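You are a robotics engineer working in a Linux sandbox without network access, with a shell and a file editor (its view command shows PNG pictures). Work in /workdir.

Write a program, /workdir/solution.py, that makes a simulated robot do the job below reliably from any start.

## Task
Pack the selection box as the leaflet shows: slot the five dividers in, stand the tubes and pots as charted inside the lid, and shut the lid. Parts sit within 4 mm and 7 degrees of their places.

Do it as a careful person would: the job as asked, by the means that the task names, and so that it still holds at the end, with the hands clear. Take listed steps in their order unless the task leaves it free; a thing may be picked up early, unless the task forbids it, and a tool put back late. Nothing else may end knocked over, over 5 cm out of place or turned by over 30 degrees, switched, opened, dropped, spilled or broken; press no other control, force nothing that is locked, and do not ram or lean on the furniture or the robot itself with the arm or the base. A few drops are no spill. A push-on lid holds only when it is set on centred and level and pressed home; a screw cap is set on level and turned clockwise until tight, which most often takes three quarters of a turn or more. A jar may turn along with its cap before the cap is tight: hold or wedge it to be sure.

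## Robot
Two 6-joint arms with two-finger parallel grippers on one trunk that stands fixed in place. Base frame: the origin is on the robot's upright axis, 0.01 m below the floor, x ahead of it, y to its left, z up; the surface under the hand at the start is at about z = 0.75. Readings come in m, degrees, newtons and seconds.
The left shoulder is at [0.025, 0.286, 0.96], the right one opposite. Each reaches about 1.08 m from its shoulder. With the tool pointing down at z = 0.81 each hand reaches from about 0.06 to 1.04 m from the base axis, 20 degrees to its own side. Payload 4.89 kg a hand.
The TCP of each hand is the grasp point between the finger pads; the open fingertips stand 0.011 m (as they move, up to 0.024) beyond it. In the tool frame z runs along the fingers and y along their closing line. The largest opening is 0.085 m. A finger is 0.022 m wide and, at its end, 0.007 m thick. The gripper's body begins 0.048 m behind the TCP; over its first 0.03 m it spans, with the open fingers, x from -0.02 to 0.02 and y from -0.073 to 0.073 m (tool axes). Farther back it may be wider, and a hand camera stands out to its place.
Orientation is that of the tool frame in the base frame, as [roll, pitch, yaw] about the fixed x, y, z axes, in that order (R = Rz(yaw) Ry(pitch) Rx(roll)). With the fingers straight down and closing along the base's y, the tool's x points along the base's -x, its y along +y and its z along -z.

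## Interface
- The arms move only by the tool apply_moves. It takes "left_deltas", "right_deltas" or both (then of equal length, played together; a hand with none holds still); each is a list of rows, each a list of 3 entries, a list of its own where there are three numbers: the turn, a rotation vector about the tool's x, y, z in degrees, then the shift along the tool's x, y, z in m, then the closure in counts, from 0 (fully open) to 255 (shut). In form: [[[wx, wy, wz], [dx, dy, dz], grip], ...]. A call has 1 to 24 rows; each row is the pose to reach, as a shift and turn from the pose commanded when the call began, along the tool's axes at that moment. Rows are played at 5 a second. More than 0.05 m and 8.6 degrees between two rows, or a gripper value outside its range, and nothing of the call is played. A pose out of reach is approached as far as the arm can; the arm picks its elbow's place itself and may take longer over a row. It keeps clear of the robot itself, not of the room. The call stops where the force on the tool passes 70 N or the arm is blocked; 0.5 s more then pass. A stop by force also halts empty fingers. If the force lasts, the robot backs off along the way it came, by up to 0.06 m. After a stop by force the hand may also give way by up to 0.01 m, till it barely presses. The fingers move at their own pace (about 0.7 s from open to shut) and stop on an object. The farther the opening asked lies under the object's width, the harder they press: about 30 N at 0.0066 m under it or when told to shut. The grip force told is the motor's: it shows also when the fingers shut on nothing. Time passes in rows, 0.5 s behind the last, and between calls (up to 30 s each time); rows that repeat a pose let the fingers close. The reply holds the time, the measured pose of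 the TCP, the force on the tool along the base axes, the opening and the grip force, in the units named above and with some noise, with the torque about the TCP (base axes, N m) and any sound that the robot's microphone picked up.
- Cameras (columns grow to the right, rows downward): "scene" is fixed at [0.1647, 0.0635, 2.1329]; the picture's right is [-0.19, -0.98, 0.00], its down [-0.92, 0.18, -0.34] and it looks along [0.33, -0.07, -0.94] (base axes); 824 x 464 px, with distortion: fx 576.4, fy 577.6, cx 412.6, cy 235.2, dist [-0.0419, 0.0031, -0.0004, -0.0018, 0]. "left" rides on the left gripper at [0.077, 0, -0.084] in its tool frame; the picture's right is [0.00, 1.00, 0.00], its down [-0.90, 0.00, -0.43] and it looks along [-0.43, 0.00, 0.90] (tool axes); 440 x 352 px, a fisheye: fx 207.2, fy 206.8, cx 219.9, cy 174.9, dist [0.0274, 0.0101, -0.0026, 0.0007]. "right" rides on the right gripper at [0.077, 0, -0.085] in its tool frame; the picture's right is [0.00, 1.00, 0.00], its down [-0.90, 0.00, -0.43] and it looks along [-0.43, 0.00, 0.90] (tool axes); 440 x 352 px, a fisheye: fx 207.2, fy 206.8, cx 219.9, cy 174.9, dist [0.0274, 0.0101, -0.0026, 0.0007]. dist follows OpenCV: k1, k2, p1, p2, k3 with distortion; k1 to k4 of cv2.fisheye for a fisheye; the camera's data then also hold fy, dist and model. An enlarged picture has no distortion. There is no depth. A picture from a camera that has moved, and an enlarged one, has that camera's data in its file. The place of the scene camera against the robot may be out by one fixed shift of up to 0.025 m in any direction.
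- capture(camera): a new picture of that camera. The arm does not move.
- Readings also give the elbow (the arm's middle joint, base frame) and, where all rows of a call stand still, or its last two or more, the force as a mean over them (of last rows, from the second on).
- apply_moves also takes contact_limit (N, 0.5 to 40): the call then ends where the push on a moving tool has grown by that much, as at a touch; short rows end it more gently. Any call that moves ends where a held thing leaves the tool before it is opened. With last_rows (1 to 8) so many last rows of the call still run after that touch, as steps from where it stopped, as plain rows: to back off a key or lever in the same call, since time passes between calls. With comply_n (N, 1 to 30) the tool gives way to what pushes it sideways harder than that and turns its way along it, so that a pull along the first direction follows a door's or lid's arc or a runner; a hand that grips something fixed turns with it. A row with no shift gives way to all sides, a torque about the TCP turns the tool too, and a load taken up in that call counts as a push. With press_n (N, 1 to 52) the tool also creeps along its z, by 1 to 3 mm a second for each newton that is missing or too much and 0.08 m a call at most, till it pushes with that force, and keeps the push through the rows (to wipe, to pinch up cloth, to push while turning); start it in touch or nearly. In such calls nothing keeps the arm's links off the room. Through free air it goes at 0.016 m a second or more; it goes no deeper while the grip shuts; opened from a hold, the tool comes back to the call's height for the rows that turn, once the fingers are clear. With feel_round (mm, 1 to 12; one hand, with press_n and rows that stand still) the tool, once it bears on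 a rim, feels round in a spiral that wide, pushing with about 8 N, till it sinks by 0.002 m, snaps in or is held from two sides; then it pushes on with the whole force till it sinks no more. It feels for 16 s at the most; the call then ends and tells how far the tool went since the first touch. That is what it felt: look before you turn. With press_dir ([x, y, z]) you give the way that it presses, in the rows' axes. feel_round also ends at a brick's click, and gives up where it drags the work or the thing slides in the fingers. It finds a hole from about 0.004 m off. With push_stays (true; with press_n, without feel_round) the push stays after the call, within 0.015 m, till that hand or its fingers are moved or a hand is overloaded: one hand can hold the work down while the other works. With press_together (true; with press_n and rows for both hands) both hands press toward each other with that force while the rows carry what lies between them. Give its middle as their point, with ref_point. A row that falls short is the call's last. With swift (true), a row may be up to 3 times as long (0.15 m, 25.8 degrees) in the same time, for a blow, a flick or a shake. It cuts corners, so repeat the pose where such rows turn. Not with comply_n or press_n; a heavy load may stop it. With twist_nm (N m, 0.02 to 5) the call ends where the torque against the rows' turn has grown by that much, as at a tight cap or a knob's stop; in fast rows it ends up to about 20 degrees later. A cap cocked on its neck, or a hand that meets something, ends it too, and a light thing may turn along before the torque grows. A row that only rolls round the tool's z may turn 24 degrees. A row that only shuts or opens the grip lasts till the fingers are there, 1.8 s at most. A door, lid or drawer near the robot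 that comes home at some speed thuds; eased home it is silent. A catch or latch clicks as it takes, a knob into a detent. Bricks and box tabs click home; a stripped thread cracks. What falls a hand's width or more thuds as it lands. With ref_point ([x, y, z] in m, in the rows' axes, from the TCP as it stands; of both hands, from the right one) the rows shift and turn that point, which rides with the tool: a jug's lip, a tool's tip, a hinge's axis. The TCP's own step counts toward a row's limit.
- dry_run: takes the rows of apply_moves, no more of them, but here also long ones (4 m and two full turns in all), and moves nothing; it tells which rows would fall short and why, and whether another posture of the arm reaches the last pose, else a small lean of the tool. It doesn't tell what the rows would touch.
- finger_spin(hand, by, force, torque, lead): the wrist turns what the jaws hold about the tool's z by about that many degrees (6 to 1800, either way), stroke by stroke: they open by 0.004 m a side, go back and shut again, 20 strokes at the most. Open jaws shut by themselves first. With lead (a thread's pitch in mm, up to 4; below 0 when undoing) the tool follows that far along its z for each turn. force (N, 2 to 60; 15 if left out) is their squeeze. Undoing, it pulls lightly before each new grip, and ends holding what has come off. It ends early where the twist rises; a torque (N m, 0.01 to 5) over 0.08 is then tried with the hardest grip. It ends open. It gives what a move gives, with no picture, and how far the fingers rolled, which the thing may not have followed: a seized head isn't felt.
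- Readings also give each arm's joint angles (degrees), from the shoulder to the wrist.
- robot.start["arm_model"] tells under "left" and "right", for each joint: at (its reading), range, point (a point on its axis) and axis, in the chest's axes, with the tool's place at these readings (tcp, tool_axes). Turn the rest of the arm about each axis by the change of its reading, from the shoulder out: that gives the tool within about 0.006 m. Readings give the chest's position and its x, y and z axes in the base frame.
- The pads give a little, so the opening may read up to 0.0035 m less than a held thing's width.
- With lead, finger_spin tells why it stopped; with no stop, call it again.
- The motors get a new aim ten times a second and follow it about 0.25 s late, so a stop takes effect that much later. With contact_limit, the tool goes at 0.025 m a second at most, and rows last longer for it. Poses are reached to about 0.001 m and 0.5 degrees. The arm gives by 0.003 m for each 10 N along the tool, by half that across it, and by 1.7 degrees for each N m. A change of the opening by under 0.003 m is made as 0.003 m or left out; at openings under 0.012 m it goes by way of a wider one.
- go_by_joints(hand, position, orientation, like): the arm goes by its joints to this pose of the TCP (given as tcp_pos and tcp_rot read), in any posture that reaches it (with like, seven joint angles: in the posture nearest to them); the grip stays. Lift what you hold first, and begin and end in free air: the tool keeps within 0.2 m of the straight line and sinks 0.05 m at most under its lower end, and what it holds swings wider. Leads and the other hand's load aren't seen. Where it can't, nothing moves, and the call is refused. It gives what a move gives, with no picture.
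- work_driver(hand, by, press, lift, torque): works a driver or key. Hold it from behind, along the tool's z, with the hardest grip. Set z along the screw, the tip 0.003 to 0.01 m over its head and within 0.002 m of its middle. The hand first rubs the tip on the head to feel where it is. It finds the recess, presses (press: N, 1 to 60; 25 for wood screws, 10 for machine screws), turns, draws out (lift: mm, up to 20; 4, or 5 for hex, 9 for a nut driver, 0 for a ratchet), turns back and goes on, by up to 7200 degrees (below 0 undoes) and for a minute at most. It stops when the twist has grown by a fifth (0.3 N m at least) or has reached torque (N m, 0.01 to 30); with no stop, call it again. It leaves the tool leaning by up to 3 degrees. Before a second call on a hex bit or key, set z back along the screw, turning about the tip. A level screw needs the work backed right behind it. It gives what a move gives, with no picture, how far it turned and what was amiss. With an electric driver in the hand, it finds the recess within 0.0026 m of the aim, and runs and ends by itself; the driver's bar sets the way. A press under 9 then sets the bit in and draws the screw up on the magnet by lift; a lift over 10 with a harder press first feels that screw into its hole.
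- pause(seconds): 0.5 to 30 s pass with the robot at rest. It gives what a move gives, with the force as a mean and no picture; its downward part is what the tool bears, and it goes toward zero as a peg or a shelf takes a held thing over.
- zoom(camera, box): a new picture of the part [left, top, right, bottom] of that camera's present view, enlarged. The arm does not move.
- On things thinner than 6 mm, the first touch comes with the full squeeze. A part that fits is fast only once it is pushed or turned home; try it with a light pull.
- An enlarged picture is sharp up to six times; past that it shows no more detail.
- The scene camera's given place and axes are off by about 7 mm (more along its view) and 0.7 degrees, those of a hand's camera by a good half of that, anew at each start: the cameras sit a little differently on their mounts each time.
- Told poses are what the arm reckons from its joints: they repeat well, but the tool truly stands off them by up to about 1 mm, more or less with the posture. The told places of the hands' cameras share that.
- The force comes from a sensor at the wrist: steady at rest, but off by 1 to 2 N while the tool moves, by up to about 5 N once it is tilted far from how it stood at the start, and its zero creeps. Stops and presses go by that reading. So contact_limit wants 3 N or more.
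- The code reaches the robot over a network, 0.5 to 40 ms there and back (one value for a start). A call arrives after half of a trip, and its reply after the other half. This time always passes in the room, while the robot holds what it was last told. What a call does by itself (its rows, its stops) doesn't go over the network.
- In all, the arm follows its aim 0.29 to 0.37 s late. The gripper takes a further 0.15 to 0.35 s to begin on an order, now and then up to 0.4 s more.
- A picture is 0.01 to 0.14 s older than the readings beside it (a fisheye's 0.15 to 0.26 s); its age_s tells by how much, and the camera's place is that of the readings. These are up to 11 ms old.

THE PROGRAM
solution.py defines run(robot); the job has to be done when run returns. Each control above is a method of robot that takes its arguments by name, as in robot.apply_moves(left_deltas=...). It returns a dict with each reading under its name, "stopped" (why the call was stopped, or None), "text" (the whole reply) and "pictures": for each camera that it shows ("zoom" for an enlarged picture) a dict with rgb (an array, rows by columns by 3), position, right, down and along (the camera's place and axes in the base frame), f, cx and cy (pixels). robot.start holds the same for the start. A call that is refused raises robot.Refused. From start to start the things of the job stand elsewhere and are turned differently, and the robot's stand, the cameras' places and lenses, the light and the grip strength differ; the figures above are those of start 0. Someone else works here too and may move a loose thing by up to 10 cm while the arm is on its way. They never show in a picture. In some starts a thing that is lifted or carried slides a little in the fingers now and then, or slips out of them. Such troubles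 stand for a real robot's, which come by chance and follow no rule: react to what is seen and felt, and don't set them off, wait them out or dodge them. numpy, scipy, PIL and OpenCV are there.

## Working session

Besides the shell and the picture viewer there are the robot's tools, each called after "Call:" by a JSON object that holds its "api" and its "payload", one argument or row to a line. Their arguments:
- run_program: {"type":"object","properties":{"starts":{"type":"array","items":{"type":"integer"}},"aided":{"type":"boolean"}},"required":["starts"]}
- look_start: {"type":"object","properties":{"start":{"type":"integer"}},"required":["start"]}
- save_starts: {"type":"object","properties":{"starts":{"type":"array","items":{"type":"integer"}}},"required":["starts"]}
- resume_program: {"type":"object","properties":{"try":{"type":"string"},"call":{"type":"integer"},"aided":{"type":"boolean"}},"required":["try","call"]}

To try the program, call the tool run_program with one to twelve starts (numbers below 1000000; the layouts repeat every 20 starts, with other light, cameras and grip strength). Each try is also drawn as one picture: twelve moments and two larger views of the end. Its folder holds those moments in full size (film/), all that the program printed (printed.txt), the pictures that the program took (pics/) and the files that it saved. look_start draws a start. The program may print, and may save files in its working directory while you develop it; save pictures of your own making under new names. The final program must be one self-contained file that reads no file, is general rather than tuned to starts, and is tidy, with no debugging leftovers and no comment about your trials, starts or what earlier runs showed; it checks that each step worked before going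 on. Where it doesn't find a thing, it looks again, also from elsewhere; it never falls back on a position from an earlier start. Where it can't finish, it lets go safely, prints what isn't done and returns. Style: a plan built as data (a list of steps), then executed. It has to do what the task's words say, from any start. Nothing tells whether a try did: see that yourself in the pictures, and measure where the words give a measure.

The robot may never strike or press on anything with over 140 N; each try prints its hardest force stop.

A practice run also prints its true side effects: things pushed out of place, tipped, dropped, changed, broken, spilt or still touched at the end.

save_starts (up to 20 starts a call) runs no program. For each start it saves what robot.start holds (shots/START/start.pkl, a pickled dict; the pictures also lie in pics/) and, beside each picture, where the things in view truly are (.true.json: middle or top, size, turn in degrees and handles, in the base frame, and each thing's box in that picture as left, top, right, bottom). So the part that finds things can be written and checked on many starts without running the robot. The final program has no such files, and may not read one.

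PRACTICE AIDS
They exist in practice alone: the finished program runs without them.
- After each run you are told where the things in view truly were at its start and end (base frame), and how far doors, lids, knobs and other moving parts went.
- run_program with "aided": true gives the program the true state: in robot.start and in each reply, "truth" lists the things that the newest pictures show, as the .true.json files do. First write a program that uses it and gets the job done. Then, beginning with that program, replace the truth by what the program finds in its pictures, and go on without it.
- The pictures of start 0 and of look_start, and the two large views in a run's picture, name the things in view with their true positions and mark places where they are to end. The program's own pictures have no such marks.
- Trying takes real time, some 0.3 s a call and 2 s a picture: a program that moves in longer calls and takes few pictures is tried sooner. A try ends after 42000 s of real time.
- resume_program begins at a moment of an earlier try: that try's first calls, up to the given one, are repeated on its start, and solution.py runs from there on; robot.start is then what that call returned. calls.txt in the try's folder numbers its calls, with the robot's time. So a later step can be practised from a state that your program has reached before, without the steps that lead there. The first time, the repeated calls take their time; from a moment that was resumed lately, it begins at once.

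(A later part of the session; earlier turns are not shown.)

```bash
cd /workdir && cat src/70_pack.py
```

```text
# ---------------------------------------------------------------- choosing grips

# Ways up from a part: how far the hand first goes aside, how far its rise then slants, and
# whether it backs away from the lid as it rises.
STRAIGHT = ((0, 0, False),)
UPRIGHT = STRAIGHT + ((0, 0, True),)
SLANTING = UPRIGHT + ((0, 20, False), (0, -20, False))
FROM_UNDER_THE_LID = tuple((aside, 0, False) for aside in (-0.07, -0.045, -0.025, 0.025, 0.045, 0.07))
BOX_GIVE = 0.04     # how far the light box may be eased aside by its lid where there is no other way


@dataclass
class Stand:
    """How a hand comes down on a part, or on the part's place."""
    tool: np.ndarray       # the tool's pose in the frame of the part or place
    aside: np.ndarray      # from there to where the hand begins to rise
    lift: np.ndarray       # from there to where it hovers
    cost: float
    opening: float = 0.0
    heading: float = 0.0

    def low(self, pose):
        return pose @ self.tool

    def knee(self, pose):
        return shift(*self.aside) @ self.low(pose)

    def high(self, pose):
        return shift(*self.lift) @ self.knee(pose)


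class Planner(Survey):
    """Chooses the arm, the grip and the way for each carry."""

    def lean(self, pose):
        """How far the way up from a pose goes aside for each metre: the open lid overhangs its back."""
        x, y, _ = apply(inverse(self.box), pose[:3, 3])
        return 0.45 * self.box[:3, 1] * (abs(x) < BOX_X + 0.08 and BOX_Y < y < 0.2)

    def stands(self, arm, part, pose, grasp, openings, ways=STRAIGHT):
        """The clear ways to have the hand, with this grasp, on the part if it were at the pose."""
        options, lean = [], self.lean(pose)
        outward = self.box[:3, 1] * (1 if lean.any() else -1)
        for yaw, (aside, slant, backs) in itertools.product(part.yaws, ways):
            tool = turn("z", yaw) @ grasp.tool
            _, closing, along = (pose @ tool)[:3, :3].T
            across = unit(np.cross(closing, UP))
            rise = np.cross(across, closing)
            off_the_lid = aside * across @ outward >= 0.7 * abs(aside) and (lean.any() or not backs)
            if slope(-along) < 66 and rise[2] > 0.55 and off_the_lid:
                knee = aside * across + (0.1 * abs(aside) + 0.012 * backs) * rise
                lift = 0.05 * (rise + math.tan(math.radians(slant)) * across + backs * lean)
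                cost = (abs(slant) + slope(-along)) / 30 + 3 * abs(closing[2]) + 30 * norm(knee)
                options.append(Stand(tool, knee, lift, cost))
        if not options:
            return []
        paths = np.array([[shift(*grasp.graze * unit(o.lift) + a * o.aside + b * o.lift) @ o.low(pose)
                           for a, b in ((0, 0), (1, 0), (1, 0.33), (1, 0.67), (1, 1))] for o in options])
        spans, headings, _ = arm.posture(paths.reshape(-1, 4, 4))
        spans, headings = spans.reshape(-1, 5).max(1), headings[::5]
        reached = np.flatnonzero(np.isfinite(spans))
        if not len(reached):
            return []
        paths, found = paths[reached], []
        beyond = [shift(*rise * (UP + lean)) @ paths[:, -1:] for rise in (0.04, 0.08)]
        onward = np.concatenate([paths, *beyond], 1)
        load = moved_balls(inverse(grasp.tool), part.balls)
        fixed, tall = self.solids(part, "lid"), self.solids(part, "lid", "table", "box", "holder", *self.dividers)
        lid, first = [self.lid_solid(self.lid_angle)], int(ways is FROM_UNDER_THE_LID)
        brush = np.maximum(0.005 - self.link_gaps(arm, paths[:, 0], lid), 0)
        rest_clear = ((least_gaps(paths, load, tall).min(1) > -0.003)
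                      & (least_gaps(onward[:, first:], load, lid).min(1) > 0.002) & (brush < BOX_GIVE))
        for rank, opening in enumerate(openings):
            hand = arm.body(opening)
            to_lid = least_gaps(onward, hand, lid)
            push = np.maximum(0.004 - to_lid[:, 0], 0)
            if first and lean.any():
                to_lid[:, 0] = np.where(push < BOX_GIVE, 0.05, 0)
            least = self.clearance(arm, paths.reshape(-1, 4, 4), hand, fixed).reshape(-1, 5).min(1)
            room = np.minimum(least_gaps(paths, hand, tall).min(1), to_lid.min(1) - 0.002)
            clear = (np.minimum(least, room) > 0.0015) & rest_clear
            costs = (rank + 0.02 / np.clip(room, 0.001, 0.025) + 500 * (push + brush)
                     + 100 * np.maximum(spans[reached] - 0.8, 0))
            found += [replace(options[k], cost=options[k].cost + cost, opening=opening, heading=headings[k])
                      for k, cost in zip(reached[clear], costs[clear])]
        return found

    def ways_down(self, arm, part, grasp, poses):
        """The (stand, pose) pairs with which a part so held can be set down at one of the poses."""
        return [(stand, pose) for pose in poses for stand in self.stands(arm, part, pose, grasp, [grasp.release])]

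    def best_way_down(self, arm, poses):
        heading = arm.posture([arm.aim])[1][0]
        return min(self.ways_down(arm, arm.load, arm.grasp, poses), default=None,
                   key=lambda way: carry_cost(heading, way[0]))

    def free_spots(self, part, near):
        """Some bare spots between the things on the bench, within reach of both arms if may be."""
        border = cv2.convexHull(np.float32(self.landmarks))
        spots = np.array([spot for spot in bench_grid(self.table, 0.02).reshape(-1, 3)
                          if cv2.pointPolygonTest(border, spot[:2].tolist(), False) >= 0])
        room = np.min([solid.gap(spots + z * UP) for solid in self.solids("table", part) for z in (0.01, 0.1)], 0)
        reach = np.max([norm((spots - arm.shoulder)[:, :2]) for arm in self.arms], 0)
        costs = 2 * norm((spots - near)[:, :2]) + 10 * np.maximum(reach - 0.85, 0) - 40 * np.minimum(room, 0.1)
        for _ in range(3):
            best = spots[costs.argmin()]
            costs[norm(spots - best) < 0.07] = np.inf
            yield best

    def rests(self, part, near):
        """Lists of poses at which the part may be left on the bench, the better kind first."""
        spots, solids = list(self.free_spots(part, near)), self.solids("table", part)
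        for attitudes in part.attitudes():
            poses = np.array([shift(*spot) @ attitude for spot in spots for attitude in attitudes])
            yield poses[least_gaps(poses, part.balls, solids) > 0.015]

    def final_grasps(self, arm, part):
        """The grasps with which the arm can put the part in its place, at the cost of doing so."""
        found = []
        for grasp in part.grasps():
            costs = [stand.cost for stand, _ in self.ways_down(arm, part, grasp, [self.box @ part.place])]
            found += [replace(grasp, tool=turn("z", yaw) @ grasp.tool, cost=grasp.cost + min(costs))
                      for yaw in part.yaws if costs]
        return sorted(found, key=lambda grasp: grasp.cost)

    def second_grasps(self, giver, grasp, finals):
        """Those of the grasps 'finals' that the other hand can take beside the giver's."""
        first = [Cluster(moved_balls(grasp.tool @ shift(z=-back), giver.body(grasp.release))) for back in (0, 0.02)]
        for final in finals:
            way = [final.tool @ shift(z=-back) for back in (0, 0.02, 0.05)]
            if (least_gaps(way, self.other(giver).body(final.openings[0]), first).min() > 0.007
                    and grasp.tool[:3, 2] @ final.tool[:3, 2] < 0.6):
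                yield final

    def meeting(self, giver, final):
        """The best pose in the air for the giver's part to be taken over at, or None."""
        taker, tools = self.other(giver), (giver.grasp.tool, final.tool)
        apart = unit(tools[0][:3, 2] - tools[1][:3, 2])
        third = unit(np.cross(apart, tools[0][:3, 2] + tools[1][:3, 2] + 0.01 * tools[0][:3, 1]))
        level = frame(np.array([giver.side * third, -giver.side * apart, np.cross(apart, third)]))
        choices = list(itertools.product(self.free_spots(giver.load, np.array([0.55, 0, 0])), (0.08, 0.12, 0.17, 0.24),
                                         (0, 25, -25, 50, -50), (0, -25, 25, -50), (0, 20, -20)))
        poses = np.array([shift(*spot + z * UP) @ turn("z", yaw) @ turn("y", pitch) @ turn("x", roll) @ level
                          for spot, z, yaw, pitch, roll in choices])
        costs = np.array([15 * z + (abs(yaw) + abs(pitch) + abs(roll)) / 50 for _, z, yaw, pitch, roll in choices])
        links = []
        for arm, tool, body in zip((giver, taker), tools, (giver.body(), taker.body(0.03))):
            for back in (0.06, 0):
                at = poses @ tool @ shift(z=-back)
                spans, _, centres = arm.posture(at)
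                costs[(self.clearance(arm, at, body, self.solids()) < 0.025) | (spans > 0.8)] = np.inf
            links.append(centres)
        costs[norm(links[0][:, :, None] - links[1][:, None]).min((1, 2)) < 0.16] = np.inf
        return poses[costs.argmin()] if np.isfinite(costs.min()) else None

    def best_pick(self, part, grasps, ways, onward):
        """The best (arm, grasp, stand) to take the part with, given what it costs to go on."""
        best = (np.inf, None)
        for grasp, arm in itertools.product(grasps, self.arms):
            base, coming = grasp.cost + distance(arm.aim, part.pose), grasp.before_shutting()
            tilt = min(slope(-(part.pose @ turn("z", yaw) @ coming.tool)[:3, 2]) for yaw in part.yaws)
            if base + 1.6 + tilt / 30 < best[0]:
                picks = self.stands(arm, part, part.pose, coming, grasp.openings, ways)
                if picks and base + 0.8 + min(pick.cost for pick in picks) < best[0]:
                    for pick, cost in zip(picks, onward(arm, grasp, picks)):
                        if base + pick.cost + cost < best[0]:
                            best = (base + pick.cost + cost, (arm, grasp, pick))
        return best[1]

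    def plan_pick(self, part):
        """Takes the part so that it can go straight in, else to the other hand, else to a bare spot; None if no hand can."""
        def down_at(poses):
            def costs(arm, grasp, picks):
                puts = [stand for stand, _ in self.ways_down(arm, part, grasp, poses)]
                return [min((carry_cost(pick.heading, put) for put in puts), default=np.inf) for pick in picks]
            return costs

        def handed_over(finals):
            def costs(arm, grasp, picks):
                final = next(self.second_grasps(arm, grasp, finals[arm]), None)
                return [final.cost + abs(pick.heading) / 200 if final else np.inf for pick in picks]
            return costs

        def schemes(ways):
            """The grasps to choose from and what it costs to go on with them, the simplest first."""
            grasps = part.grasps() + part.odd_grasps()
            if slope(part.pose[:3, 2]) < 25:
                yield part.grasps(), down_at([self.box @ part.place])
            if isinstance(part, Divider):
                yield grasps, handed_over({arm: self.final_grasps(self.other(arm), part) for arm in self.arms})
            for rests in self.rests(part, part.pose[:3, 3]):
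                yield grasps, down_at(rests)

        for ways in (SLANTING if isinstance(part, Sweet) else UPRIGHT, FROM_UNDER_THE_LID):
            for grasps, onward in schemes(ways):
                plan = self.best_pick(part, grasps, ways, onward)
                if plan:
                    return plan
        return None

    def plan_drag(self, part):
        """The (arm, pose of its shut fingers on the part, shift) that draws the part toward most room."""
        points, solids = apply(part.pose, part.balls[:, :3]), self.solids(part, "table")
        top, choices = (*points[:, :2].mean(0), points[:, 2].max() + 0.003), []
        for way in circle(0.03, 0, 12):
            gaps = np.min([solid.gap(points + np.array([[way / 2], [way]])) for solid in solids], 0)
            room = -np.exp(-gaps / 0.01).mean()
            for arm, heading, tilt in itertools.product(self.arms, range(0, 360, 45), (0, 25, -25, 45)):
                low = shift(*top) @ pointing(heading, tilt) @ shift(z=-fingertip(0.0))
                path = [shift(*k * way + z * UP) @ low for k in (0, 1) for z in (0, 0.05)]
                if self.clearance(arm, path, arm.body(0.0), self.solids(part)).min() > 0.002:
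                    choices.append((room - abs(tilt) / 2000, (arm, low, way)))
        if not choices:
            raise Trouble(f"no hand can get at the {part.name}")
        return max(choices, key=lambda choice: choice[0])[1]


def carry_cost(heading, put):
    return put.cost + abs(put.heading - heading) / 60 + abs(put.heading) / 300


# ---------------------------------------------------------------- packing

class Packer(Planner):
    """Carries the parts to their places and shuts the lid."""

    def approach(self, arm, part, stand):
        """Brings the hand over a loose part; returns whether it and its neighbours are as thought."""
        before = {other: other.pose for other in self.parts}
        outline = apply(part.pose, part.balls[:, :3])
        eye = (stand.high(part.pose) @ arm.camera)[:3, 3]
        hidden = self.lid_solid(self.lid_angle).hides(eye, outline).mean() > 0.15 or norm(stand.aside) > 0
        arm.opening = stand.opening
        if hidden or slope(unit(eye - part.pose[:3, 3])) > 60:
            view = self.look_at(surround(outline, 0.01), (0.2, 0.28, 0.36), self.screens(part), [arm])[1]
        else:
            self.go(arm, stand.high(part.pose))
            view = arm.picture(surround(outline, 0.05 if isinstance(part, Sweet) else 0.02))
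        if part not in self.scan(view) and not self.refit(view, part) and not part.fallen:
            middle = outline.mean(0)
            part.lose(part.pose)
            if (norm(self.silhouette(view, part).patches(middle[2], 1.5e-4) - middle) < 0.03).any():
                self.locate(part, middle)
            return False
        for other, pose in before.items():
            if other.pose is not None and (pose is None or distance(pose, other.pose) > 0.006):
                return False
        self.come_near(arm, stand.high(part.pose))
        return True

    def drag(self, part):
        """Draws a fallen part that no hand can grip a little way with the fingertips."""
        arm, low, way = self.plan_drag(part)
        dbg('DRAG', part.name, arm.name, way)
        arm.opening = 0.0
        self.go(arm, shift(z=0.05) @ low)
        arm.settle()
        arm.feel(shift(z=(part.pose @ part.middle)[2, 3] - low[2, 3] + 0.018) @ low, 4, 0.002)
        arm.play(arm.leg(arm.aim, shift(*way) @ arm.aim, 0.004), press_n=3)
        arm.settle()
        arm.move(shift(*way + 0.05 * UP) @ low, stride=0.015)
        part.lose(part.pose)
        self.find_box()

    def take(self, part):
        """Finds the part, picks it up and returns the arm that holds it."""
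        for _ in range(4):
            if part.pose is None:
< truncated lines 271-311 >
..._pose) @ arm.pose

    def check_hold(self, arm, other_views=()):
        """Sees how the part sits in the fingers, for it may have slid."""
        part = arm.load
        view = arm.picture(surround(apply(arm.load_pose, part.balls[:, :3]), 0.015), of_load=True)
        edge_on = arm.grasp.width < 2 * CARD and not other_views
        freedom = (0.003, 0.0005, 0.0005, 0.3, 0, 0.3) if edge_on else (0.002, 0.0005, 0.004, 0.3, 4, 0.3)
        fits = [fit_outline([view, *other_views], part.shapes, shift(z=-slid) @ arm.load_pose, freedom, 0.005,
                            about=arm.pose @ shift(z=0.015)) for slid in ((0,) if edge_on else (0, 0.004))]
        fit = max(fits, key=lambda one: one.count)
        dbg('in_hand', part.name, apply(inverse(arm.load_pose), fit.pose[:3, 3]) * 1e3, angle(arm.load_pose, fit.pose), fit.share, fit.count, 'was', true_off(part, arm.load_pose), 'TRUE', true_off(part, fit.pose))
        if fit.share > 0.5 and edge_on:     # just as seen: the camera errs alike on it and on the box
            arm.grasp.tool = inverse(fit.pose) @ arm.pose
        elif fit.share > 0.4:
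            self.correct_hold(arm, fit.pose)

    def hand_over(self, giver):
        """Passes a divider to the other hand, held ready to go in; returns whether that can be done."""
        part, taker = giver.load, self.other(giver)
        finals = self.second_grasps(giver, giver.grasp, self.final_grasps(taker, part))
        meetings = ((final, self.meeting(giver, final)) for final in itertools.islice(finals, 6))
        final, pose = next((one for one in meetings if one[1] is not None), (None, None))
        if final is None:
            return False
        dbg('HANDOVER', giver.name, pose[:3, 3], final.tool[:3, 3])
        self.go(giver, pose @ giver.grasp.tool)
        taker.opening = final.openings[0]
        self.travel(taker, pose @ final.tool @ shift(z=-0.06))
        view = taker.picture(surround(apply(pose, part.balls[:, :3]), 0.025))
        view.screen = np.vstack([view.screen, moved_balls(giver.pose, giver.body(giver.width))])
        self.check_hold(giver, [view])
        grip = giver.load_pose @ final.tool
        if taker.feel(grip, 5, 0.005) or not taker.seize(part, final):
            taker.grip(final.openings[0])
            taker.move(grip @ shift(z=-0.06), stride=0.015)
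            raise Trouble(f"the {part.name} could not be handed over")
        giver.let_go()
        giver.move(giver.aim @ shift(z=-0.06), stride=0.015)
        return True

    def lower(self, arm, low, limits=(6,)):
        """Lowers the load till it bears, harder while it is far up; returns how far over 'low' it is."""
        if not arm.feel(shift(z=0.04) @ low, 6):
            arm.settle()
        for limit in limits:
            arm.feel(shift(z=-0.003) @ low, limit)
            dbg('seat', (arm.pose[:3, 3] - low[:3, 3]) * 1e3, arm.width)
            if arm.pose[2, 3] - low[2, 3] < 0.017:
                break
        return arm.pose[2, 3] - low[2, 3]

    def leave(self, arm, stand, pose):
        part = arm.load
        arm.let_go()
        part.pose = pose
        arm.move(shift(*stand.lift) @ arm.aim, stride=0.015)

    def put_aside(self, arm):
        """Sets the load down on a bare spot of the bench."""
        ways = (self.best_way_down(arm, rests) for rests in self.rests(arm.load, arm.load_pose[:3, 3]))
        stand, pose = next(filter(None, ways), (None, None))
        if stand is None:
            raise Trouble(f"there is no room to set the {arm.load.name} down")
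        dbg('ASIDE', arm.load.name, pose[:3, 3], slope(pose[:3, 2]), slope(-stand.low(pose)[:3, 2]))
        self.go(arm, stand.high(pose))
        pose = stand.low(pose) @ inverse(arm.grasp.tool)
        self.check_hold(arm)
        if self.lower(arm, pose @ arm.grasp.tool) > 0.012:
            arm.move(shift(z=0.05) @ arm.aim, stride=0.015)
            self.scan(self.look_at(surround([pose[:3, 3]], 0.06), (0.3, 0.38))[1])
            raise Trouble("something stands on the spot that seemed bare")
        self.leave(arm, stand, pose)

    def put_in(self, arm, stand):
        """Lowers the load into its place in the box and lets go of it."""
        part = arm.load
        self.go(arm, stand.high(self.box @ part.place))
        place = stand.low(part.place) @ inverse(arm.grasp.tool)
        self.track_box(arm.picture(apply(self.box, BOX_SHAPE.corners)))
        self.come_near(arm, stand.high(self.box @ part.place))
        self.check_hold(arm)
        divider = isinstance(part, Divider)
        for offset in (0, 0.002, -0.002) if divider else (0,):
            low = self.box @ place @ shift(offset) @ arm.grasp.tool
            if self.lower(arm, low, (6, 10, 14) if divider else (6,)) < (0.02 if divider else 0.009):
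                break
            arm.move(shift(z=0.05) @ low, stride=0.015)
        else:
            self.find_box()
            raise Trouble(f"the {part.name} does not go down into its place")
        self.leave(arm, stand, self.box @ part.place)
        self.verify([part], arm.picture(apply(self.box, BOX_SHAPE.corners)), 0.004 if divider else 0.0027)
        if divider and part.packed:
            self.come_near(arm, stand.high(self.box @ part.place))
            if not self.press_home(arm, part):
                part.lose(part.pose)
        dbg('PLACED', part.name, true_off(part, self.box @ part.place), part.packed)

    def press_home(self, arm, divider):
        """Presses lightly on a divider's middle; returns whether its top is as low as it should be."""
        along = arm.aim[:3, 2]
        top = apply(self.box @ divider.place, (0, 0, divider.height + 0.011 * norm(along[:2])))
        low = frame(arm.aim[:3, :3], top) @ shift(z=-fingertip(0.0))
        start = shift(z=0.025) @ low
        if self.clearance(arm, [low, start], arm.body(0.0), [self.lid_solid(self.lid_angle)]).min() < 0.002:
            low = shift(z=low[2, 3] - arm.aim[2, 3]) @ arm.aim
            start = shift(z=0.025) @ low
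        arm.opening = 0.0
        arm.move(start, stride=0.015)
        arm.feel(shift(z=-0.002) @ low, 8)
        height = arm.pose[2, 3] - low[2, 3]
        dbg('pressed', height * 1e3)
        arm.move(shift(z=0.035) @ low, stride=0.015)
        return height < 0.003

    def verify(self, parts, view, tolerance):
        """Decides from a view of the box which of the parts are in their places."""
        for part in parts:
            part.pose, part.packed = self.box @ part.place, True
        self.track_box(view)
        for part in parts:
            if self.refit(view, part, 0.005):
                part.packed = distance(part.pose, self.box @ part.place) < tolerance
            else:
                part.lose(part.pose)

    def pack(self, part):
        """Brings the part to its place, by way of the other hand or the bench where it has to."""
        for _ in range(6):
            if part.packed:
                return
            arm = self.holding(part) or self.take(part)
            way = self.best_way_down(arm, [self.box @ part.place])
            if way:
                self.put_in(arm, way[0])
            elif not (isinstance(part, Divider) and self.hand_over(arm)):
                self.put_aside(arm)
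        if not part.packed:
            raise Trouble(f"the {part.name} does not come to stand in its place")

    def slot_divider(self, half, place):
        """Puts a divider of that half length in the place: the one in hand or in the way, else one that stands."""
        if not any(one.packed and one.place is place for one in self.dividers):
            loose = [one for one in self.dividers if one.half == half and not one.packed]
            for one in loose:
                if one.pose is None:
                    self.find([one], one.last_seen, 0.06)
            divider = min(loose, key=lambda one: (not self.holding(one), not self.over_box((one.pose @ one.middle)[:3, 3]), one.fallen))
            divider.place = place
            self.pack(divider)

    def fill_cell(self, row, column):
        sweet = self.sweets[self.chart[row, column]]
        sweet.place = shift(column * PITCH, row * PITCH / 2, BOX_FLOOR)
        self.pack(sweet)

    def inspect(self):
        """Looks over the packed box and puts right any sweet that is out of its place."""
        for sweet in self.sweets.values():
            self.pack(sweet)
        _, view = self.look_at(self.box_points(), (0.26, 0.32), self.screens("box", *self.parts))
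        self.verify(self.sweets.values(), view, 0.0027)
        dbg('INSPECT', [None if s.pose is None else round(distance(s.pose, self.box @ s.place) * 1e3, 1) for s in self.sweets.values()])
        for sweet in self.sweets.values():
            if not sweet.packed:
                cap = apply(self.box @ sweet.place, circle(sweet.radius, sweet.height))
                arm, _ = self.look_at(cap, (0.22, 0.28))
                self.verify([sweet], arm.picture(apply(self.box, BOX_SHAPE.corners)), 0.003)
                self.pack(sweet)

    def lid_way(self, arm, x, hand):
        """Poses of the shut fingers, turned like the hand, that follow the lid's back as it shuts."""
        body, way = arm.body(0.0), []
        for opened in np.linspace(self.lid_angle + 12, 0, 13):
            tips = apply(self.lid(opened), lattice([x], [-0.076], LID_DEPTH + np.arange(0, 0.05, 0.001)))
            poses = np.array([frame(hand[:3, :3], tip) for tip in tips]) @ shift(z=-fingertip(0.0))
            free = self.clearance(arm, poses, body, [self.lid_solid(opened)]) > -0.0005
            if not free.any():
                return None
            way.append(poses[free.argmax()])
        way = [shift(z=0.05) @ way[0]] + way + [shift(z=0.06) @ way[-1]]
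        room = self.clearance(arm, way, body, self.solids("lid", "box", *self.parts)).min()
        spans, headings, _ = arm.posture(way)
        return way if room > 0.012 and spans.max() < MAX_SPAN - 0.004 and np.ptp(headings) < 90 else None

    def shut_lid(self):
        """Pushes the lid over from behind and presses it till its catch holds it."""
        def awkwardness(choice):
            arm, x, heading, tilt = choice
            return (abs(tilt) / 10 + 20 * abs(x) + (heading % 180 != 90) + distance(arm.aim, self.box)
                    + abs(wrap(yaw_of(self.box) + heading)) / 300)
        if any(part.pose is None or self.holding(part) or distance(part.pose, self.box @ part.place) > 0.008
               for part in self.parts):
            raise Trouble("not everything is in the box")
        choices = list(itertools.product(self.arms, (0, -0.05, 0.05), range(0, 360, 45), (0, 15, -15, 30, -30, 40)))
        for force in (8, 20, 40):
            self.look_for_box(self.box)
            ways = ((arm, self.lid_way(arm, x, self.box @ pointing(heading, tilt)))
                    for arm, x, heading, tilt in sorted(choices, key=awkwardness))
            arm, way = next((one for one in ways if one[1]), (None, None))
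            if arm is None:
                raise Trouble("no hand can get behind the lid")
            rows = [row for a, b in zip(way, way[1:-1]) for row in arm.leg(a, b, 0.01)]
            arm.opening = 0.0
            self.go(arm, way[0])
            arm.settle()
            arm.play(rows + [shift(z=-0.0005 * force) @ rows[-1]], contact_limit=force)
            dbg('lid end', (arm.pose[:3, 3] - rows[-1][:3, 3]) * 1e3)
            arm.move(shift(z=0.06) @ arm.aim)
            if self.lid_is_shut():
                self.lid_angle = 0.0
                return
        raise Trouble("the lid does not stay shut")

    def lid_is_shut(self):
        """Whether the lid's walls are seen to sit on the box at the front."""
        wall = lattice(np.linspace(-0.11, 0.11, 23), [-BOX_Y], [BOX_TOP + 0.004])
        ends = lattice((-BOX_X, BOX_X), np.linspace(-0.04, -0.01, 10), [BOX_TOP + 0.004])
        points, shut = apply(self.box, np.vstack([wall, ends])), [self.lid_solid(0.0)]
        _, view = self.look_at(points, (0.26, 0.32), shut, slant=45)
        seen = points[view.sees(points, shut)]
        dbg('lid shut?', len(seen), len(seen) and is_mint(view.colours(seen + 0.006 * UP)).mean())
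        return len(seen) > 0 and is_mint(view.colours(seen + 0.006 * UP)).mean() > 0.6

    def unload(self):
        for arm in self.arms:
            if arm.load:
                self.put_aside(arm)

    def clear_hands(self):
        """Parks both arms; a load that found no better spot is first set down where it is."""
        for arm in self.arms:
            if arm.load:
                start = arm.aim
                arm.feel(shift(z=self.table - start[2, 3]) @ start, 4, 0.005)
                arm.let_go()
                arm.move(start, stride=0.015)
        for arm in self.arms:
            self.park(arm)


# ---------------------------------------------------------------- the plan

@dataclass
class Step:
    name: str
    action: Callable
    arguments: tuple = ()
    attempts: int = 4
    vital: bool = True      # whether the later steps depend on it


def make_plan(packer):
    plan = [Step("find the leaflet", packer.find_leaflet),
            Step("find the box", packer.find_box),
            Step("calibrate the right camera", packer.calibrate, (packer.arms[1],)),
            Step("calibrate the left camera", packer.calibrate, (packer.arms[0],)),
            Step("find the dividers", packer.find_holder),
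            Step("read the chart in the lid", packer.read_chart),
            Step("find the tubes and pots", packer.find_sweets),
            Step("slot in the long divider", packer.slot_divider, (LONG_HALF, shift(z=BOX_FLOOR)))]
    plan += [Step(f"slot in short divider {k + 1}", packer.slot_divider,
                  (SHORT_HALF, shift((k - 1.5) * PITCH, 0, BOX_FLOOR) @ turn("z", 90))) for k in range(4)]
    plan += [Step(f"fill cell {column + 3} of the {name} row", packer.fill_cell, (row, column))
             for row, name in ((1, "back"), (-1, "front")) for column in range(-2, 3)]
    return plan + [Step("check the packing", packer.inspect, attempts=2, vital=False),
                   Step("shut the lid", packer.shut_lid, attempts=2)]


def attempt(step, refusal):
    """Carries a step out, again if it goes wrong; returns whether it worked."""
    for _ in range(step.attempts):
        try:
            step.action(*step.arguments)
            return True
        except (Trouble, refusal) as trouble:
            print(f"{step.name}: {trouble}")
            dbg('FAIL', step.name, trouble)
    return False


def run(robot):
    packer = Packer(robot)
    plan, undone = make_plan(packer), []
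    for step in plan:
        if any(failed.vital for failed in undone) or not attempt(step, robot.Refused):
            undone.append(step)
    for step in (Step("set down what is held", packer.unload), Step("clear the hands", packer.clear_hands)):
        attempt(step, robot.Refused)
    print("Not done: " + "; ".join(step.name for step in undone) if undone else "The box is packed and shut.")
```

```bash
cd /workdir && sed -n 265,315p src/70_pack.py; cat src/50_bench.py
```

```text
        self.find_box()

    def take(self, part):
        """Finds the part, picks it up and returns the arm that holds it."""
        for _ in range(4):
            if part.pose is None:
                self.find([part], part.last_seen, 0.06)
            if self.lean(part.pose).any():
                self.find_box()
            plan = self.plan_pick(part)
            if plan is None:
                self.drag(part)
                continue
            arm, grasp, stand = plan
            dbg('PLAN', part.name, arm.name, stand.cost, 'tilt', slope(-stand.low(part.pose)[:3, 2]), 'w', grasp.width, grasp.tool[0, 3], stand.heading, stand.opening, stand.aside)
            if self.approach(arm, part, stand):
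                break
            dbg('MOVED', part.name)
        else:
            raise Trouble(f"the {part.name} could not be got hold of")
        low, knee, high = stand.low(part.pose), stand.knee(part.pose), stand.high(part.pose)
        way = (knee, low) if norm(stand.aside) else (low,)
        touched = any(arm.feel(goal, 5 if grasp.graze else 8, 0.002 if grasp.graze else 0.005) for goal in way)
        short = distance(arm.pose, low)
        if touched and short < grasp.graze + 0.003:
            arm.move(shift(*0.0015 * unit(stand.lift)) @ arm.pose, stride=0.003)
        held = short < grasp.graze + 0.003 and arm.seize(part, grasp)
        dbg('gripped', touched, short, arm.width, arm.reading[arm.name + '_finger_force'])
        if held:
            self.correct_hold(arm, low @ inverse(grasp.tool))
        else:
            arm.grip(stand.opening)
            part.lose(part.pose)
        arm.move(*way[:-1], high, stride=0.015)
        if norm(stand.aside[:2]) > 0.02:
            self.find_box()
        if not held:
            raise Trouble(f"the fingers missed the {part.name}")
        return arm

    def correct_hold(self, arm, pose):
        """Takes it that the held part is at the pose, as far as it can be between the pads."""
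        pads = arm.pose @ shift(z=0.015)
        change = inverse(pads) @ pose @ inverse(arm.load_pose) @ pads
        pitch = math.degrees(math.atan2(change[0, 2], change[2, 2]))
        slide = pads @ shift(change[0, 3], 0, change[2, 3]) @ turn("y", pitch) @ inverse(pads)
        arm.grasp.tool = inverse(slide @ arm.load_pose) @ arm.pose

    def check_hold(self, arm, other_views=()):
        """Sees how the part sits in the fingers, for it may have slid."""
        part = arm.load


# ---------------------------------------------------------------- the bench and ways across it

class Bench:
    """What is known of the things on the bench, and how the arms get about between them."""

    def __init__(self, robot):
        self.arms = [Arm(robot, "left"), Arm(robot, "right")]
        self.table, self.box, self.holder, self.leaflet = NOMINAL_TABLE, None, None, None
        self.lid_angle = LID_OPEN
        self.dividers = [Divider("long divider", LONG_HALF)]
        self.dividers += [Divider("short divider", SHORT_HALF) for _ in SHORT_SEATS_X]
        self.sweets = {(kind, colour): Sweet(kind, colour) for kind in ("tube", "pot") for colour in IS_COLOUR}
        self.parts = self.dividers + list(self.sweets.values())

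    def set_box(self, pose):
        for part in self.parts:
            if part.packed:
                part.pose = pose @ inverse(self.box) @ part.pose
        self.box = pose

    def lid(self, opened):
        """The lid's frame: origin on the hinge, the free edge toward -y, the top toward z."""
        return self.box @ shift(0, BOX_Y, BOX_TOP) @ turn("x", -opened)

    def lid_solid(self, opened):
        return Solid(self.lid(opened), (-BOX_X, -2 * BOX_Y, 0), (BOX_X, 0, LID_DEPTH))

    def seats(self):
        """Where the dividers stand in the holder, the long one first."""
        return [self.holder @ shift(0, LONG_SEAT, HOLDER_TOP)] + [
            self.holder @ shift(x, SHORT_SEAT_Y, HOLDER_TOP) @ turn("z", 90) for x in SHORT_SEATS_X]

    def over_box(self, point):
        return bool((abs(apply(inverse(self.box), point)[:2]) < (BOX_X + 0.005, BOX_Y + 0.005)).all())

    def ground(self, point):
        """The height of what a thing at that point would stand on."""
        for pose, halves, height in ((self.box, (BOX_X, BOX_Y), BOX_FLOOR), (self.holder, HOLDER_HALF, HOLDER_TOP)):
            if pose is not None and (abs(apply(inverse(pose), point)[:2]) < halves).all():
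                return self.table + height
        return self.table

    def holding(self, part):
        return next((arm for arm in self.arms if arm.load is part), None)

    def solids(self, *without):
        """All obstacles but the named fixtures and the given parts."""
        found = {"table": [Solid(np.eye(4), (-1, -2, 0), (2, 2, self.table))]}
        if self.box is None:
            found["unknown"] = [Solid(np.eye(4), (WORK_X[0], -2, 0), (2, 2, self.table + 0.27))]
        else:
            found["lid"] = [self.lid_solid(self.lid_angle)]
            found["box"] = [Solid(self.box @ turn("z", yaw), low, (BOX_X, BOX_Y, BOX_TOP)) for yaw in (0, 180)
                            for low in ((BOX_X - WALL - RIB, -BOX_Y, 0), (-BOX_X, BOX_Y - WALL - RIB, 0))]
            found["box"].append(Solid(self.box, (-BOX_X, -BOX_Y, 0), (BOX_X, BOX_Y, BOX_FLOOR)))
        if self.holder is not None:
            found["holder"] = [Solid(self.holder, (-HOLDER_HALF, -HOLDER_HALF, 0),
                                     (HOLDER_HALF, HOLDER_HALF, HOLDER_TOP))]
            found["holder"] += [Solid(seat @ shift(x * side), (-0.011, -0.0085, 0), (0.011, 0.0085, 0.01))
                                for seat, x in zip(self.seats(), HOLDER_BLOCKS) for side in (-1, 1)]
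        if self.leaflet is not None:
            found["leaflet"] = [Solid(self.leaflet @ turn("y", LEAFLET_LEAN), (0, -LEAFLET_HALF, 0),
                                      (0.15, LEAFLET_HALF, LEAFLET_LENGTH))]
        for part in self.parts:
            if part.pose is not None and not self.holding(part):
                found[part] = [part.solid()]
        return [solid for key, some in found.items() if key not in without for solid in some]

    def screens(self, *without):
        return self.solids("unknown", "table", "holder", *without)

    def link_gaps(self, arm, poses, solids):
        links = arm.posture(poses)[2]
        return np.min([solid.gap(links) for solid in solids], (0, 2)) - LINK_RADIUS

    def gaps(self, arm, poses, body, solids):
        """For each tool pose, the least gap from the hand and arm to an obstacle."""
        return np.minimum(least_gaps(poses, body, solids), self.link_gaps(arm, poses, solids))

    def clearance(self, arm, poses, body, solids):
        """The same gaps, with -1 for poses that are out of reach."""
        poses = np.asarray(poses)
        gaps, reached = np.full(len(poses), -1.0), np.isfinite(arm.posture(poses)[0])
        gaps[reached] = self.gaps(arm, poses[reached], body, solids)
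        return gaps

    def raised(self, arm, pose, height):
        """The pose lifted to a height over the bench, drawn in as far as the reach needs."""
        inward = unit((arm.shoulder - pose[:3, 3]) * (1, 1, 0))
        up = max(0.0, self.table + height - pose[2, 3]) * UP
        options = [shift(*up + inward * pull) @ pose for pull in np.arange(0, 0.25, 0.015)]
        return options[int(np.argmax(arm.posture(options, True)[0] < MAX_SPAN - 0.006))]

    def climb(self, arm, pose, body, solids):
        """Short steps up from a tight spot, shifting and tilting the hand as room and reach need."""
        steps = np.array(list(itertools.product(*[(0, -0.01, 0.01)] * 2, (0.02, 0.005), *[(0, -5, 5)] * 2, [0])))
        gains = steps[:, 2] - 0.2 * norm(steps[:, :2]) - 0.0004 * norm(steps[:, 3:])
        changes, way = np.array([nudge(step) for step in steps]), []
        while pose[2, 3] < self.table + TRAVEL_HEIGHTS[-1]:
            options = shift(*pose[:3, 3]) @ changes @ frame(pose[:3, :3])
            room = np.minimum(self.gaps(arm, options, body, solids), 0.028)
            strain = np.clip(arm.posture(options, True)[0] - (MAX_SPAN - 0.012), 0, 1)
            pose = options[np.argmax(gains + 4 * room - 2 * strain)]
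            way.append(pose)
        return way

    def routes(self, arm, goal, body, solids):
        """Lists of poses by which to get to the goal, the simplest first."""
        yield []
        for height in TRAVEL_HEIGHTS:
            yield [self.raised(arm, pose, height) for pose in (arm.aim, goal)]
        climbs = [[pose] + self.climb(arm, pose, body, solids) for pose in (arm.aim, goal)]
        for detour, height in itertools.product((False, True), TRAVEL_HEIGHTS):
            up, down = (way[:1] + [pose for pose in way if pose[2, 3] < self.table + height] for way in climbs)
            middle = (0.55, 0.2 * arm.side, self.table + height)
            yield up + [frame(way[-1][:3, :3], middle) for way in (up, down) if detour] + down[::-1]

    def travel(self, arm, goal):
        """Takes the hand to the goal by the lowest way that is clear."""
        body = arm.body() if arm.load else np.vstack([arm.body(), arm.body(arm.opening)])
        solids, start = self.solids() + [self.other(arm).obstacle()], arm.aim
        end_gaps = self.gaps(arm, [start, goal], body, solids)
        best = (-np.inf, None)
        for vias in self.routes(arm, goal, body, solids):
            stops = [start] + vias + [goal]
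            stops = [b for a, b in zip(stops, stops[1:]) if distance(a, b) > 1e-4 or angle(a, b) > 0.02]
            if not stops:
                return
            rows = np.array([row for a, b in zip([start] + stops, stops) for row in arm.leg(a, b, 0.015)])
            if not np.isfinite(arm.posture(rows, True)[0][3:]).all():
                continue
            wanted = np.min([np.minimum(0.024, gap + 0.15 * norm(rows[:, :3, 3] - end[:3, 3])) - 0.002
                             for gap, end in zip(end_gaps, (start, goal))], 0)
            gaps = self.gaps(arm, rows, body, solids)
            slack = (gaps - wanted).min()
            if slack > best[0] and (gaps >= np.minimum(wanted, 0.003)).all():
                best = (slack, stops)
            if slack >= 0:
                break
        if best[1] is None:
            raise Trouble(f"no clear way for the {arm.name} hand")
        arm.move(*best[1])

    def park(self, arm):
        rest = shift(0.33, 0.64 * arm.side, NOMINAL_TABLE + 0.34) @ pointing(30 * arm.side)
        if distance(arm.aim, rest) > 0.02:
            self.travel(arm, rest)

    def go(self, arm, goal):
        """Takes the hand to the goal, with the other arm out of the way."""
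        self.park(self.other(arm))
        self.travel(arm, goal)

    def come_near(self, arm, goal):
        """Takes the hand to the goal unless it is close to it already."""
        if distance(arm.aim, goal) > 0.01 or angle(arm.aim, goal) > 5:
            self.go(arm, goal)
            arm.settle()

    def other(self, arm):
        return self.arms[1 - self.arms.index(arm)]

    def viewpoints(self, arm, points, ranges, screens):
        """Clear poses from which to look at the points: (tool pose, slant of the view, which show)."""
        middle, options = (points.min(0) + points.max(0)) / 2, []
        for heading, tilt, slant, far in itertools.product(range(0, 360, 30), (-25, 0, 18, 35), (8, 22), ranges):
            sight = apply(turn("y", -slant), (0, 0, far)) + arm.camera[:3, 3]
            options.append((shift(*middle) @ pointing(heading, tilt) @ shift(*-sight), abs(tilt + slant)))
        body, poses = arm.body(), [pose for pose, _ in options]
        clear = self.clearance(arm, poses, body, self.solids()) > 0.04
        clear &= arm.posture(poses)[0] < MAX_SPAN - 0.008
        for pose, slant in itertools.compress(options, clear):
            arm.lens.pose, arm.lens.screen = pose @ arm.camera, moved_balls(pose, body[:-1])
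            yield pose, slant, arm.lens.sees(points, screens)

    def look_at(self, points, ranges, screens=None, arms=None, weights=None, slant=0, unlike=(), over=0.0):
        """Brings the best placed camera to where it sees most of the points, from another side
        than the views 'unlike' and with the hand at least 'over' the bench; returns the arm and its view."""
        weights = np.ones(len(points)) if weights is None else weights
        middle, choices = points.mean(0), []
        for arm in arms or self.arms:
            for pose, view_slant, seen in self.viewpoints(arm, points, ranges, screens or self.screens()):
                if pose[2, 3] < self.table + over:
                    continue
                side = unit((pose @ arm.camera)[:3, 3] - middle)
                apart = min([norm(side - unit(view.eye - middle)) for view in unlike] + [0.8])
                choices.append((10 * (1 - weights[seen].sum() / weights.sum()) + abs(view_slant - slant) / 40
                                - 6 * apart + distance(arm.aim, pose) + angle(arm.aim, pose) / 200, arm, pose))
        if not choices:
            raise Trouble("no camera can be brought there")
        _, arm, pose = min(choices, key=lambda choice: choice[0])
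        self.go(arm, pose)
        return arm, arm.picture(surround(points, 0.025))


def surround(points, margin):
    return (np.asarray(points)[:, None] + circle(margin, 0, 8)).reshape(-1, 3)
```

```bash
cd /workdir && for r in 017_start6 018_start7 019_start1; do echo == $r; ls runs/$r | head -20; cat runs/$r/log.txt | cut -c1-220 | head -70; done
```

```text
== 017_start6
calls.txt
film
film.png
locate16.pkl
log.txt
pics
printed.txt
rec.pkl
snap.pkl
solution.py
[6]   cand red tube [0.8388 0.0286 0.7466] 1 59
[6]   cand orange tube [0.5738 0.2498 0.7542] 0.1625 26
[6]   cand yellow pot [ 0.7245 -0.0763  0.7466] 0.9189 102
[6]   cand green tube [ 0.7434 -0.1092  0.7466] 0.2956 60
[6]   cand green tube [0.7585 0.0828 0.7466] 1 231
[6]   cand purple tube [ 0.664  -0.2211  0.7466] 0.6476 147
[6] patches long divider [[ 0.6453  0.2322]
 [ 0.6306  0.059 ]
 [ 0.7119 -0.0671]]
[9]   cand red tube [0.8388 0.0284 0.7466] 0.9027 204
[9]   cand yellow pot [ 0.7246 -0.0766  0.7466] 0.9815 106
[9]   cand green pot [ 0.7706 -0.1351  0.7466] 0.9605 73
[9]   cand green tube [0.7586 0.0825 0.7466] 0.8333 190
[9]   cand purple tube [ 0.6641 -0.2212  0.7466] 0.6062 137
[12]   cand orange pot [ 0.732  -0.267   0.7466] 0 0
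[12]   cand orange pot [ 0.345  -0.0525  0.7466] 0 0
[12]   cand orange pot [ 0.3297 -0.0492  0.7466] 0.2241 13
[12]   cand orange pot [ 0.3481 -0.0366  0.7466] 0.16 12
[12]   cand yellow pot [ 0.7254 -0.0753  0.7466] 0.9623 102
[12]   cand yellow tube [ 0.7269 -0.0342  0.7466] 0.2965 67
[12]   cand green tube [0.7591 0.0829 0.7466] 1 234
[12]   cand purple tube [ 0.6651 -0.2193  0.7466] 0.7638 152
[16]   cand red tube [0.8397 0.029  0.7466] 0.6116 137
[16]   cand orange pot [0.5775 0.1903 0.7466] 0.3333 21
[16]   cand orange pot [0.6315 0.1949 0.7466] 0.4762 30
[16]   cand orange pot [0.6845 0.1937 0.7466] 0.3553 27
[16]   cand orange pot [0.6731 0.2999 0.7542] 0.29 29
[16]   cand yellow pot [ 0.7254 -0.0768  0.7466] 0.875 77
[16]   cand green tube [0.7588 0.0829 0.7466] 0.5491 123
[16] LOCATE long divider 2837 136.4 TRUE [ 3.4  1.1 -0.4] tilt 138
[16] confirm 0.9316 327
[16] PLAN long divider right 1.098 tilt 0.226 w 0.0027 -0.06687 -85.26 0.022 [ 0. -0.  0.]
[20]   cand yellow pot [ 0.7173 -0.0687  0.7466] 0.1719 11
[20] refit long divider [-1.2166 -0.0995] 0.8969 87 TRUE [ 1.6  1.6 -0. ] tilt 138
[23] gripped False 0.0003911 0.0024 32.9
[24] HANDOVER right [ 0.52   -0.15    0.9166] [-0.045   0.      0.0368]
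[26] FAIL slot in the long divider no clear way for the left hand
[26] HANDOVER right [ 0.52   -0.15    0.9166] [-0.045   0.      0.0368]
[26] FAIL slot in the long divider no clear way for the left hand
[26] HANDOVER right [ 0.52   -0.15    0.9166] [-0.045   0.      0.0368]
[26] FAIL slot in the long divider no clear way for the left hand
[26] HANDOVER right [ 0.52   -0.15    0.9166] [-0.045   0.      0.0368]
[26] FAIL slot in the long divider no clear way for the left hand
[26] ASIDE long divider [ 0.62   -0.142   0.7706] 145 35
[30] in_hand long divider [ 0.0224 -0.007  -0.0596] 0.1788 0.9722 70 was [  0.9  -0.1 -12.1] tilt 144 TRUE [  0.9  -0.1 -12. ] tilt 144
[33] seat [-0.3133  0.0245 -3.3756] 0.0024
[36] cpu 13.93
== 018_start7
calls.txt
film
film.png
locate113.pkl
locate135.pkl
locate157.pkl
locate179.pkl
locate201.pkl
locate223.pkl
locate245.pkl
locate25.pkl
locate267.pkl
locate289.pkl
locate47.pkl
locate69.pkl
locate91.pkl
log.txt
pics
printed.txt
rec.pkl
[3] DRAG short divider left [-0.015  0.026  0.   ]
[7]    ! apply_moves stopped in row 12 (left hand): the force on the tool changed by as much as was asked; the  {}
[13] fit_box [-0.0534  0.7978  0.    ] -0.03514 1 92
[13] fit_box [ 0.0022 -0.0013  0.    ] -0.002767 1 92
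[13] fit_box [21.9793  0.8238  0.    ] -0.006529 0.5435 50
[13] fit_box [ 0.4593 -0.0077  0.    ] 0.005734 0.5109 47
[13] fit_box [13.3951  0.7621  0.    ] -0.06052 0.5814 50
[13] fit_box [ 0.0046 -0.0011  0.    ] -0.002437 0.5814 50
[13] lid 112.6 0.9802 99
[16]   cand orange pot [0.6708 0.2832 0.7458] 0.3308 43
[16]   cand orange pot [0.7502 0.354  0.7458] 0.3629 45
[16]   cand orange pot [0.6004 0.363  0.7458] 0.2562 41
[16]   cand orange pot [0.677  0.4363 0.7458] 0.2941 40
[16] patches short divider [[0.6257 0.3914]]
[19]   cand orange pot [0.6975 0.3035 0.7458] 0 0
[19]   cand orange pot [0.5992 0.3627 0.7458] 0.2 32
[19]   cand orange pot [0.6784 0.4375 0.7458] 0.1791 24
[22]   cand orange pot [0.6332 0.3167 0.7458] 0.1205 10
[22]   cand orange pot [0.675  0.366  0.7458] 0.1087 10
[22]   cand orange pot [0.5555 0.367  0.7382] 0 0
[22]   cand orange pot [0.6301 0.4288 0.7382] 0.1845 19
[25]   cand orange pot [0.6597 0.2996 0.7458] 0.07609 7
[25]   cand orange pot [0.7135 0.329  0.7458] 0 0
[25]   cand orange pot [0.6283 0.3349 0.7458] 0.2241 26
[25]   cand orange pot [0.6948 0.3972 0.7458] 0.2232 25
[25] LOCATE short divider 1674 69.07 TRUE [-0.1  0.8 -0.5] tilt 109
[25] confirm 0.8042 386
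[25] DRAG short divider left [-0.015  0.026  0.   ]
[29]    ! apply_moves stopped in row 13 (left hand): the force on the tool changed by as much as was asked; the  {}
[35] fit_box [ 0.1494 -0.0897  0.    ] -0.006123 1 92
[35] fit_box [ 0.0001 -0.0002  0.    ] 0.0003166 1 92
[35] fit_box [22.372 -0.064  0.   ] 0.02759 0.5109 47
[35] fit_box [0.401  0.0001 0.    ] 0.003252 0.5217 48
[35] fit_box [13.5091 -0.0894  0.    ] -0.03495 0.5814 50
[35] fit_box [0.0255 0.0032 0.    ] 0.0059 0.5814 50
[35] lid 112.6 0.9717 103
[38]   cand orange pot [0.6704 0.2832 0.7458] 0.3282 43
[38]   cand orange pot [0.75   0.354  0.7458] 0.3548 44
[38]   cand orange pot [0.6001 0.3629 0.7458] 0.25 40
[38]   cand orange pot [0.6769 0.4361 0.7458] 0.3235 44
[38] patches short divider [[0.6261 0.3905]]
[41]   cand orange pot [0.6943 0.3059 0.7458] 0.2135 19
[41]   cand orange pot [0.5995 0.3628 0.7458] 0.1812 29
[41]   cand orange pot [0.6784 0.4376 0.7458] 0.2015 27
[44]   cand orange pot [0.675  0.3579 0.7458] 0.1616 16
[44]   cand orange pot [0.5555 0.367  0.7382] 0 0
[44]   cand orange pot [0.6295 0.4291 0.7382] 0.1569 16
[47]   cand orange pot [0.6619 0.2974 0.7458] 0.1505 14
[47]   cand orange pot [0.715  0.329  0.7458] 0 0
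[47]   cand orange pot [0.6284 0.335  0.7458] 0.1983 23
[47]   cand orange pot [0.7165 0.332  0.7458] 0 0
[47]   cand orange pot [0.6946 0.397  0.7458] 0.2411 27
[47] LOCATE short divider 1656 68.03 TRUE [-0.4  1.  -0.3] tilt 109
[47] confirm 0.8229 395
[47] DRAG short divider left [-0.015  0.026  0.   ]
[51]    ! apply_moves stopped in row 14 (left hand): the force on the tool changed by as much as was asked; the  {}
[57] fit_box [0.1873 0.1856 0.    ] 0.009037 1 92
[57] fit_box [-0.0007  0.0017  0.    ] -0.0002668 1 92
[57] fit_box [22.156   0.2236  0.    ] 0.04159 0.5543 51
[57] fit_box [ 0.0589 -0.0089  0.    ] -0.003026 0.5435 50
[57] fit_box [13.3738  0.2138  0.    ] -0.01035 0.5747 50
[57] fit_box [ 0.0388 -0.0018  0.    ] -0.004123 0.5747 50
[57] lid 112.7 0.9524 100
[60]   cand orange pot [0.6707 0.2832 0.7458] 0.3308 43
[60]   cand orange pot [0.7503 0.3542 0.7458] 0.379 47
[60]   cand orange pot [0.5997 0.3626 0.7458] 0.2437 39
[60]   cand orange pot [0.6768 0.4361 0.7458] 0.3529 48
[60] patches short divider [[0.6254 0.3914]]
[63]   cand orange pot [0.6941 0.3062 0.7458] 0.1628 14
[63]   cand orange pot [0.5995 0.3632 0.7458] 0.175 28
== 019_start1
calls.txt
film
film.png
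locate128.pkl
locate141.pkl
locate15.pkl
locate154.pkl
locate40.pkl
locate60.pkl
locate73.pkl
log.txt
pics
printed.txt
rec.pkl
snap.pkl
solution.py
[6]   cand red pot [ 0.467  -0.0295  0.7492] 0 0
[6]   cand red pot [ 0.4683 -0.0111  0.7492] 0.08738 9
[6]   cand red pot [ 0.4367 -0.0004  0.7492] 0.3261 30
[6]   cand orange pot [0.7231 0.1026 0.7492] 0.1682 18
[6]   cand orange pot [0.8336 0.1124 0.7492] 0.1359 14
[6]   cand orange pot [0.8258 0.2007 0.7568] 0.3038 24
[6]   cand orange pot [0.7167 0.2085 0.7568] 0.3529 36
[6]   cand orange pot [0.7313 0.2084 0.7568] 0.3068 27
[6]   cand yellow tube [ 0.9248 -0.0961  0.7492] 1 249
[6]   cand purple pot [ 0.6533 -0.0037  0.7492] 0.8919 99
[6] patches red tube [[0.4202 0.0004]]
[15] LOCATE red tube 0 111.8 TRUE [-282.    30.6  179.8] tilt 180
[18]   cand red pot [ 0.9535 -0.1627  0.7492] 0.7394 105
[18]   cand yellow tube [ 0.9247 -0.0962  0.7492] 1 251
[18] patches red tube []
[22]   cand red pot [ 0.9537 -0.1636  0.7492] 0.7209 93
[22]   cand orange pot [0.8956 0.0955 0.7492] 0.8515 86
[22]   cand orange pot [0.803  0.1265 0.7492] 0 0
[22]   cand orange pot [0.8323 0.1386 0.7492] 0.124 15
[22]   cand orange pot [0.8288 0.1726 0.7568] 0.25 20
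[22]   cand yellow tube [ 0.925  -0.0968  0.7492] 1 246
[22] patches red tube []
[25]   cand orange tube [ 0.6089 -0.3264  0.7492] 1 239
[25] patches red tube []
[29]   cand orange pot [0.8951 0.0943 0.7492] 0.7986 115
[29]   cand orange pot [0.8266 0.2204 0.7568] 0.125 14
[29]   cand orange pot [0.7401 0.2263 0.7568] 0.1389 15
[29]   cand yellow tube [ 0.9243 -0.097   0.7492] 0.9785 228
[29] patches red tube [[ 0.8089 -0.0635]]
[40] LOCATE red tube 124.1 180 TRUE [-0.9 -0.2  0.3] tilt 180
[40] PLAN red tube right 6.117 tilt 60 w 0.028 0.01666 28.31 0.04 [0. 0. 0.]
[43] refit red tube [0. 0.] 0 0 TRUE [-0.7  0.6  0.3] tilt 180
[46]    ! apply_moves stopped in row 11 (right hand): the arm was blocked (forearm on something outside); the co {}
[46] gripped True 0.02788 0.0403 0
[47] FAIL fill cell 3 of the back row the fingers missed the red tube
[50]   cand red pot [ 0.467  -0.0295  0.7492] 0 0
[50]   cand red pot [ 0.4661 -0.0122  0.7492] 0.1068 11
[50]   cand red pot [0.4356 0.0003 0.7492] 0.3933 35
[50]   cand orange pot [0.7229 0.1019 0.7492] 0.1682 18
[50]   cand orange pot [0.8337 0.1092 0.7492] 0.1569 16
[50]   cand orange pot [0.7162 0.2071 0.7568] 0.4946 46
[50]   cand orange pot [0.8192 0.2177 0.7568] 0.4455 45
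[50]   cand yellow tube [ 0.9247 -0.0962  0.7492] 1 249
[50]   cand purple pot [ 0.6531 -0.0037  0.7492] 0.8919 99
[50] patches red tube [[0.4205 0.0013]]
[60] LOCATE red tube 0 180 TRUE [-134.6  434.1   34.2] tilt 180
[64]   cand red pot [ 0.9533 -0.1626  0.7492] 0.7059 96
[64]   cand yellow tube [ 0.9246 -0.0961  0.7492] 1 240
[64] patches red tube [[ 0.8068 -0.0722]]
[73] LOCATE red tube -43.42 178.3 TRUE [-0.9 -1.9  0.7] tilt 180
[76]   cand red pot [ 0.9532 -0.1631  0.7492] 0.6744 87
[76]   cand orange pot [0.8953 0.0953 0.7492] 0.7299 100
[76]   cand yellow tube [ 0.9246 -0.0966  0.7492] 1 257
[76] patches red tube []
[79]   cand orange tube [ 0.6102 -0.3254  0.7492] 1 246
[79]   cand purple pot [ 0.6538 -0.0035  0.7492] 0.7863 92
[79] patches red tube [[ 0.8034 -0.0758]]
[85]   cand orange pot [0.8948 0.0948 0.7492] 0.7862 114
[85]   cand orange pot [0.7293 0.1269 0.7568] 0.2203 26
[85]   cand orange pot [0.8344 0.148  0.7568] 0.1811 23
[85]   cand orange pot [0.8302 0.1887 0.7568] 0.1067 8
[85]   cand orange pot [0.7214 0.2131 0.7568] 0.2237 17
[85]   cand yellow tube [ 0.9241 -0.0968  0.7492] 0.9837 242
[85] patches red tube []
[90]   cand red pot [ 0.9532 -0.1632  0.7492] 0.8254 104
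[90]   cand orange pot [0.8953 0.0947 0.7492] 0.8207 119
[90]   cand yellow tube [ 0.9246 -0.0967  0.7492] 1 251
[90] patches red tube []
[93]   cand orange pot [0.7031 0.1485 0.7568] 0.1875 30
[93]   cand orange pot [0.8166 0.1544 0.7568] 0.2091 23
```

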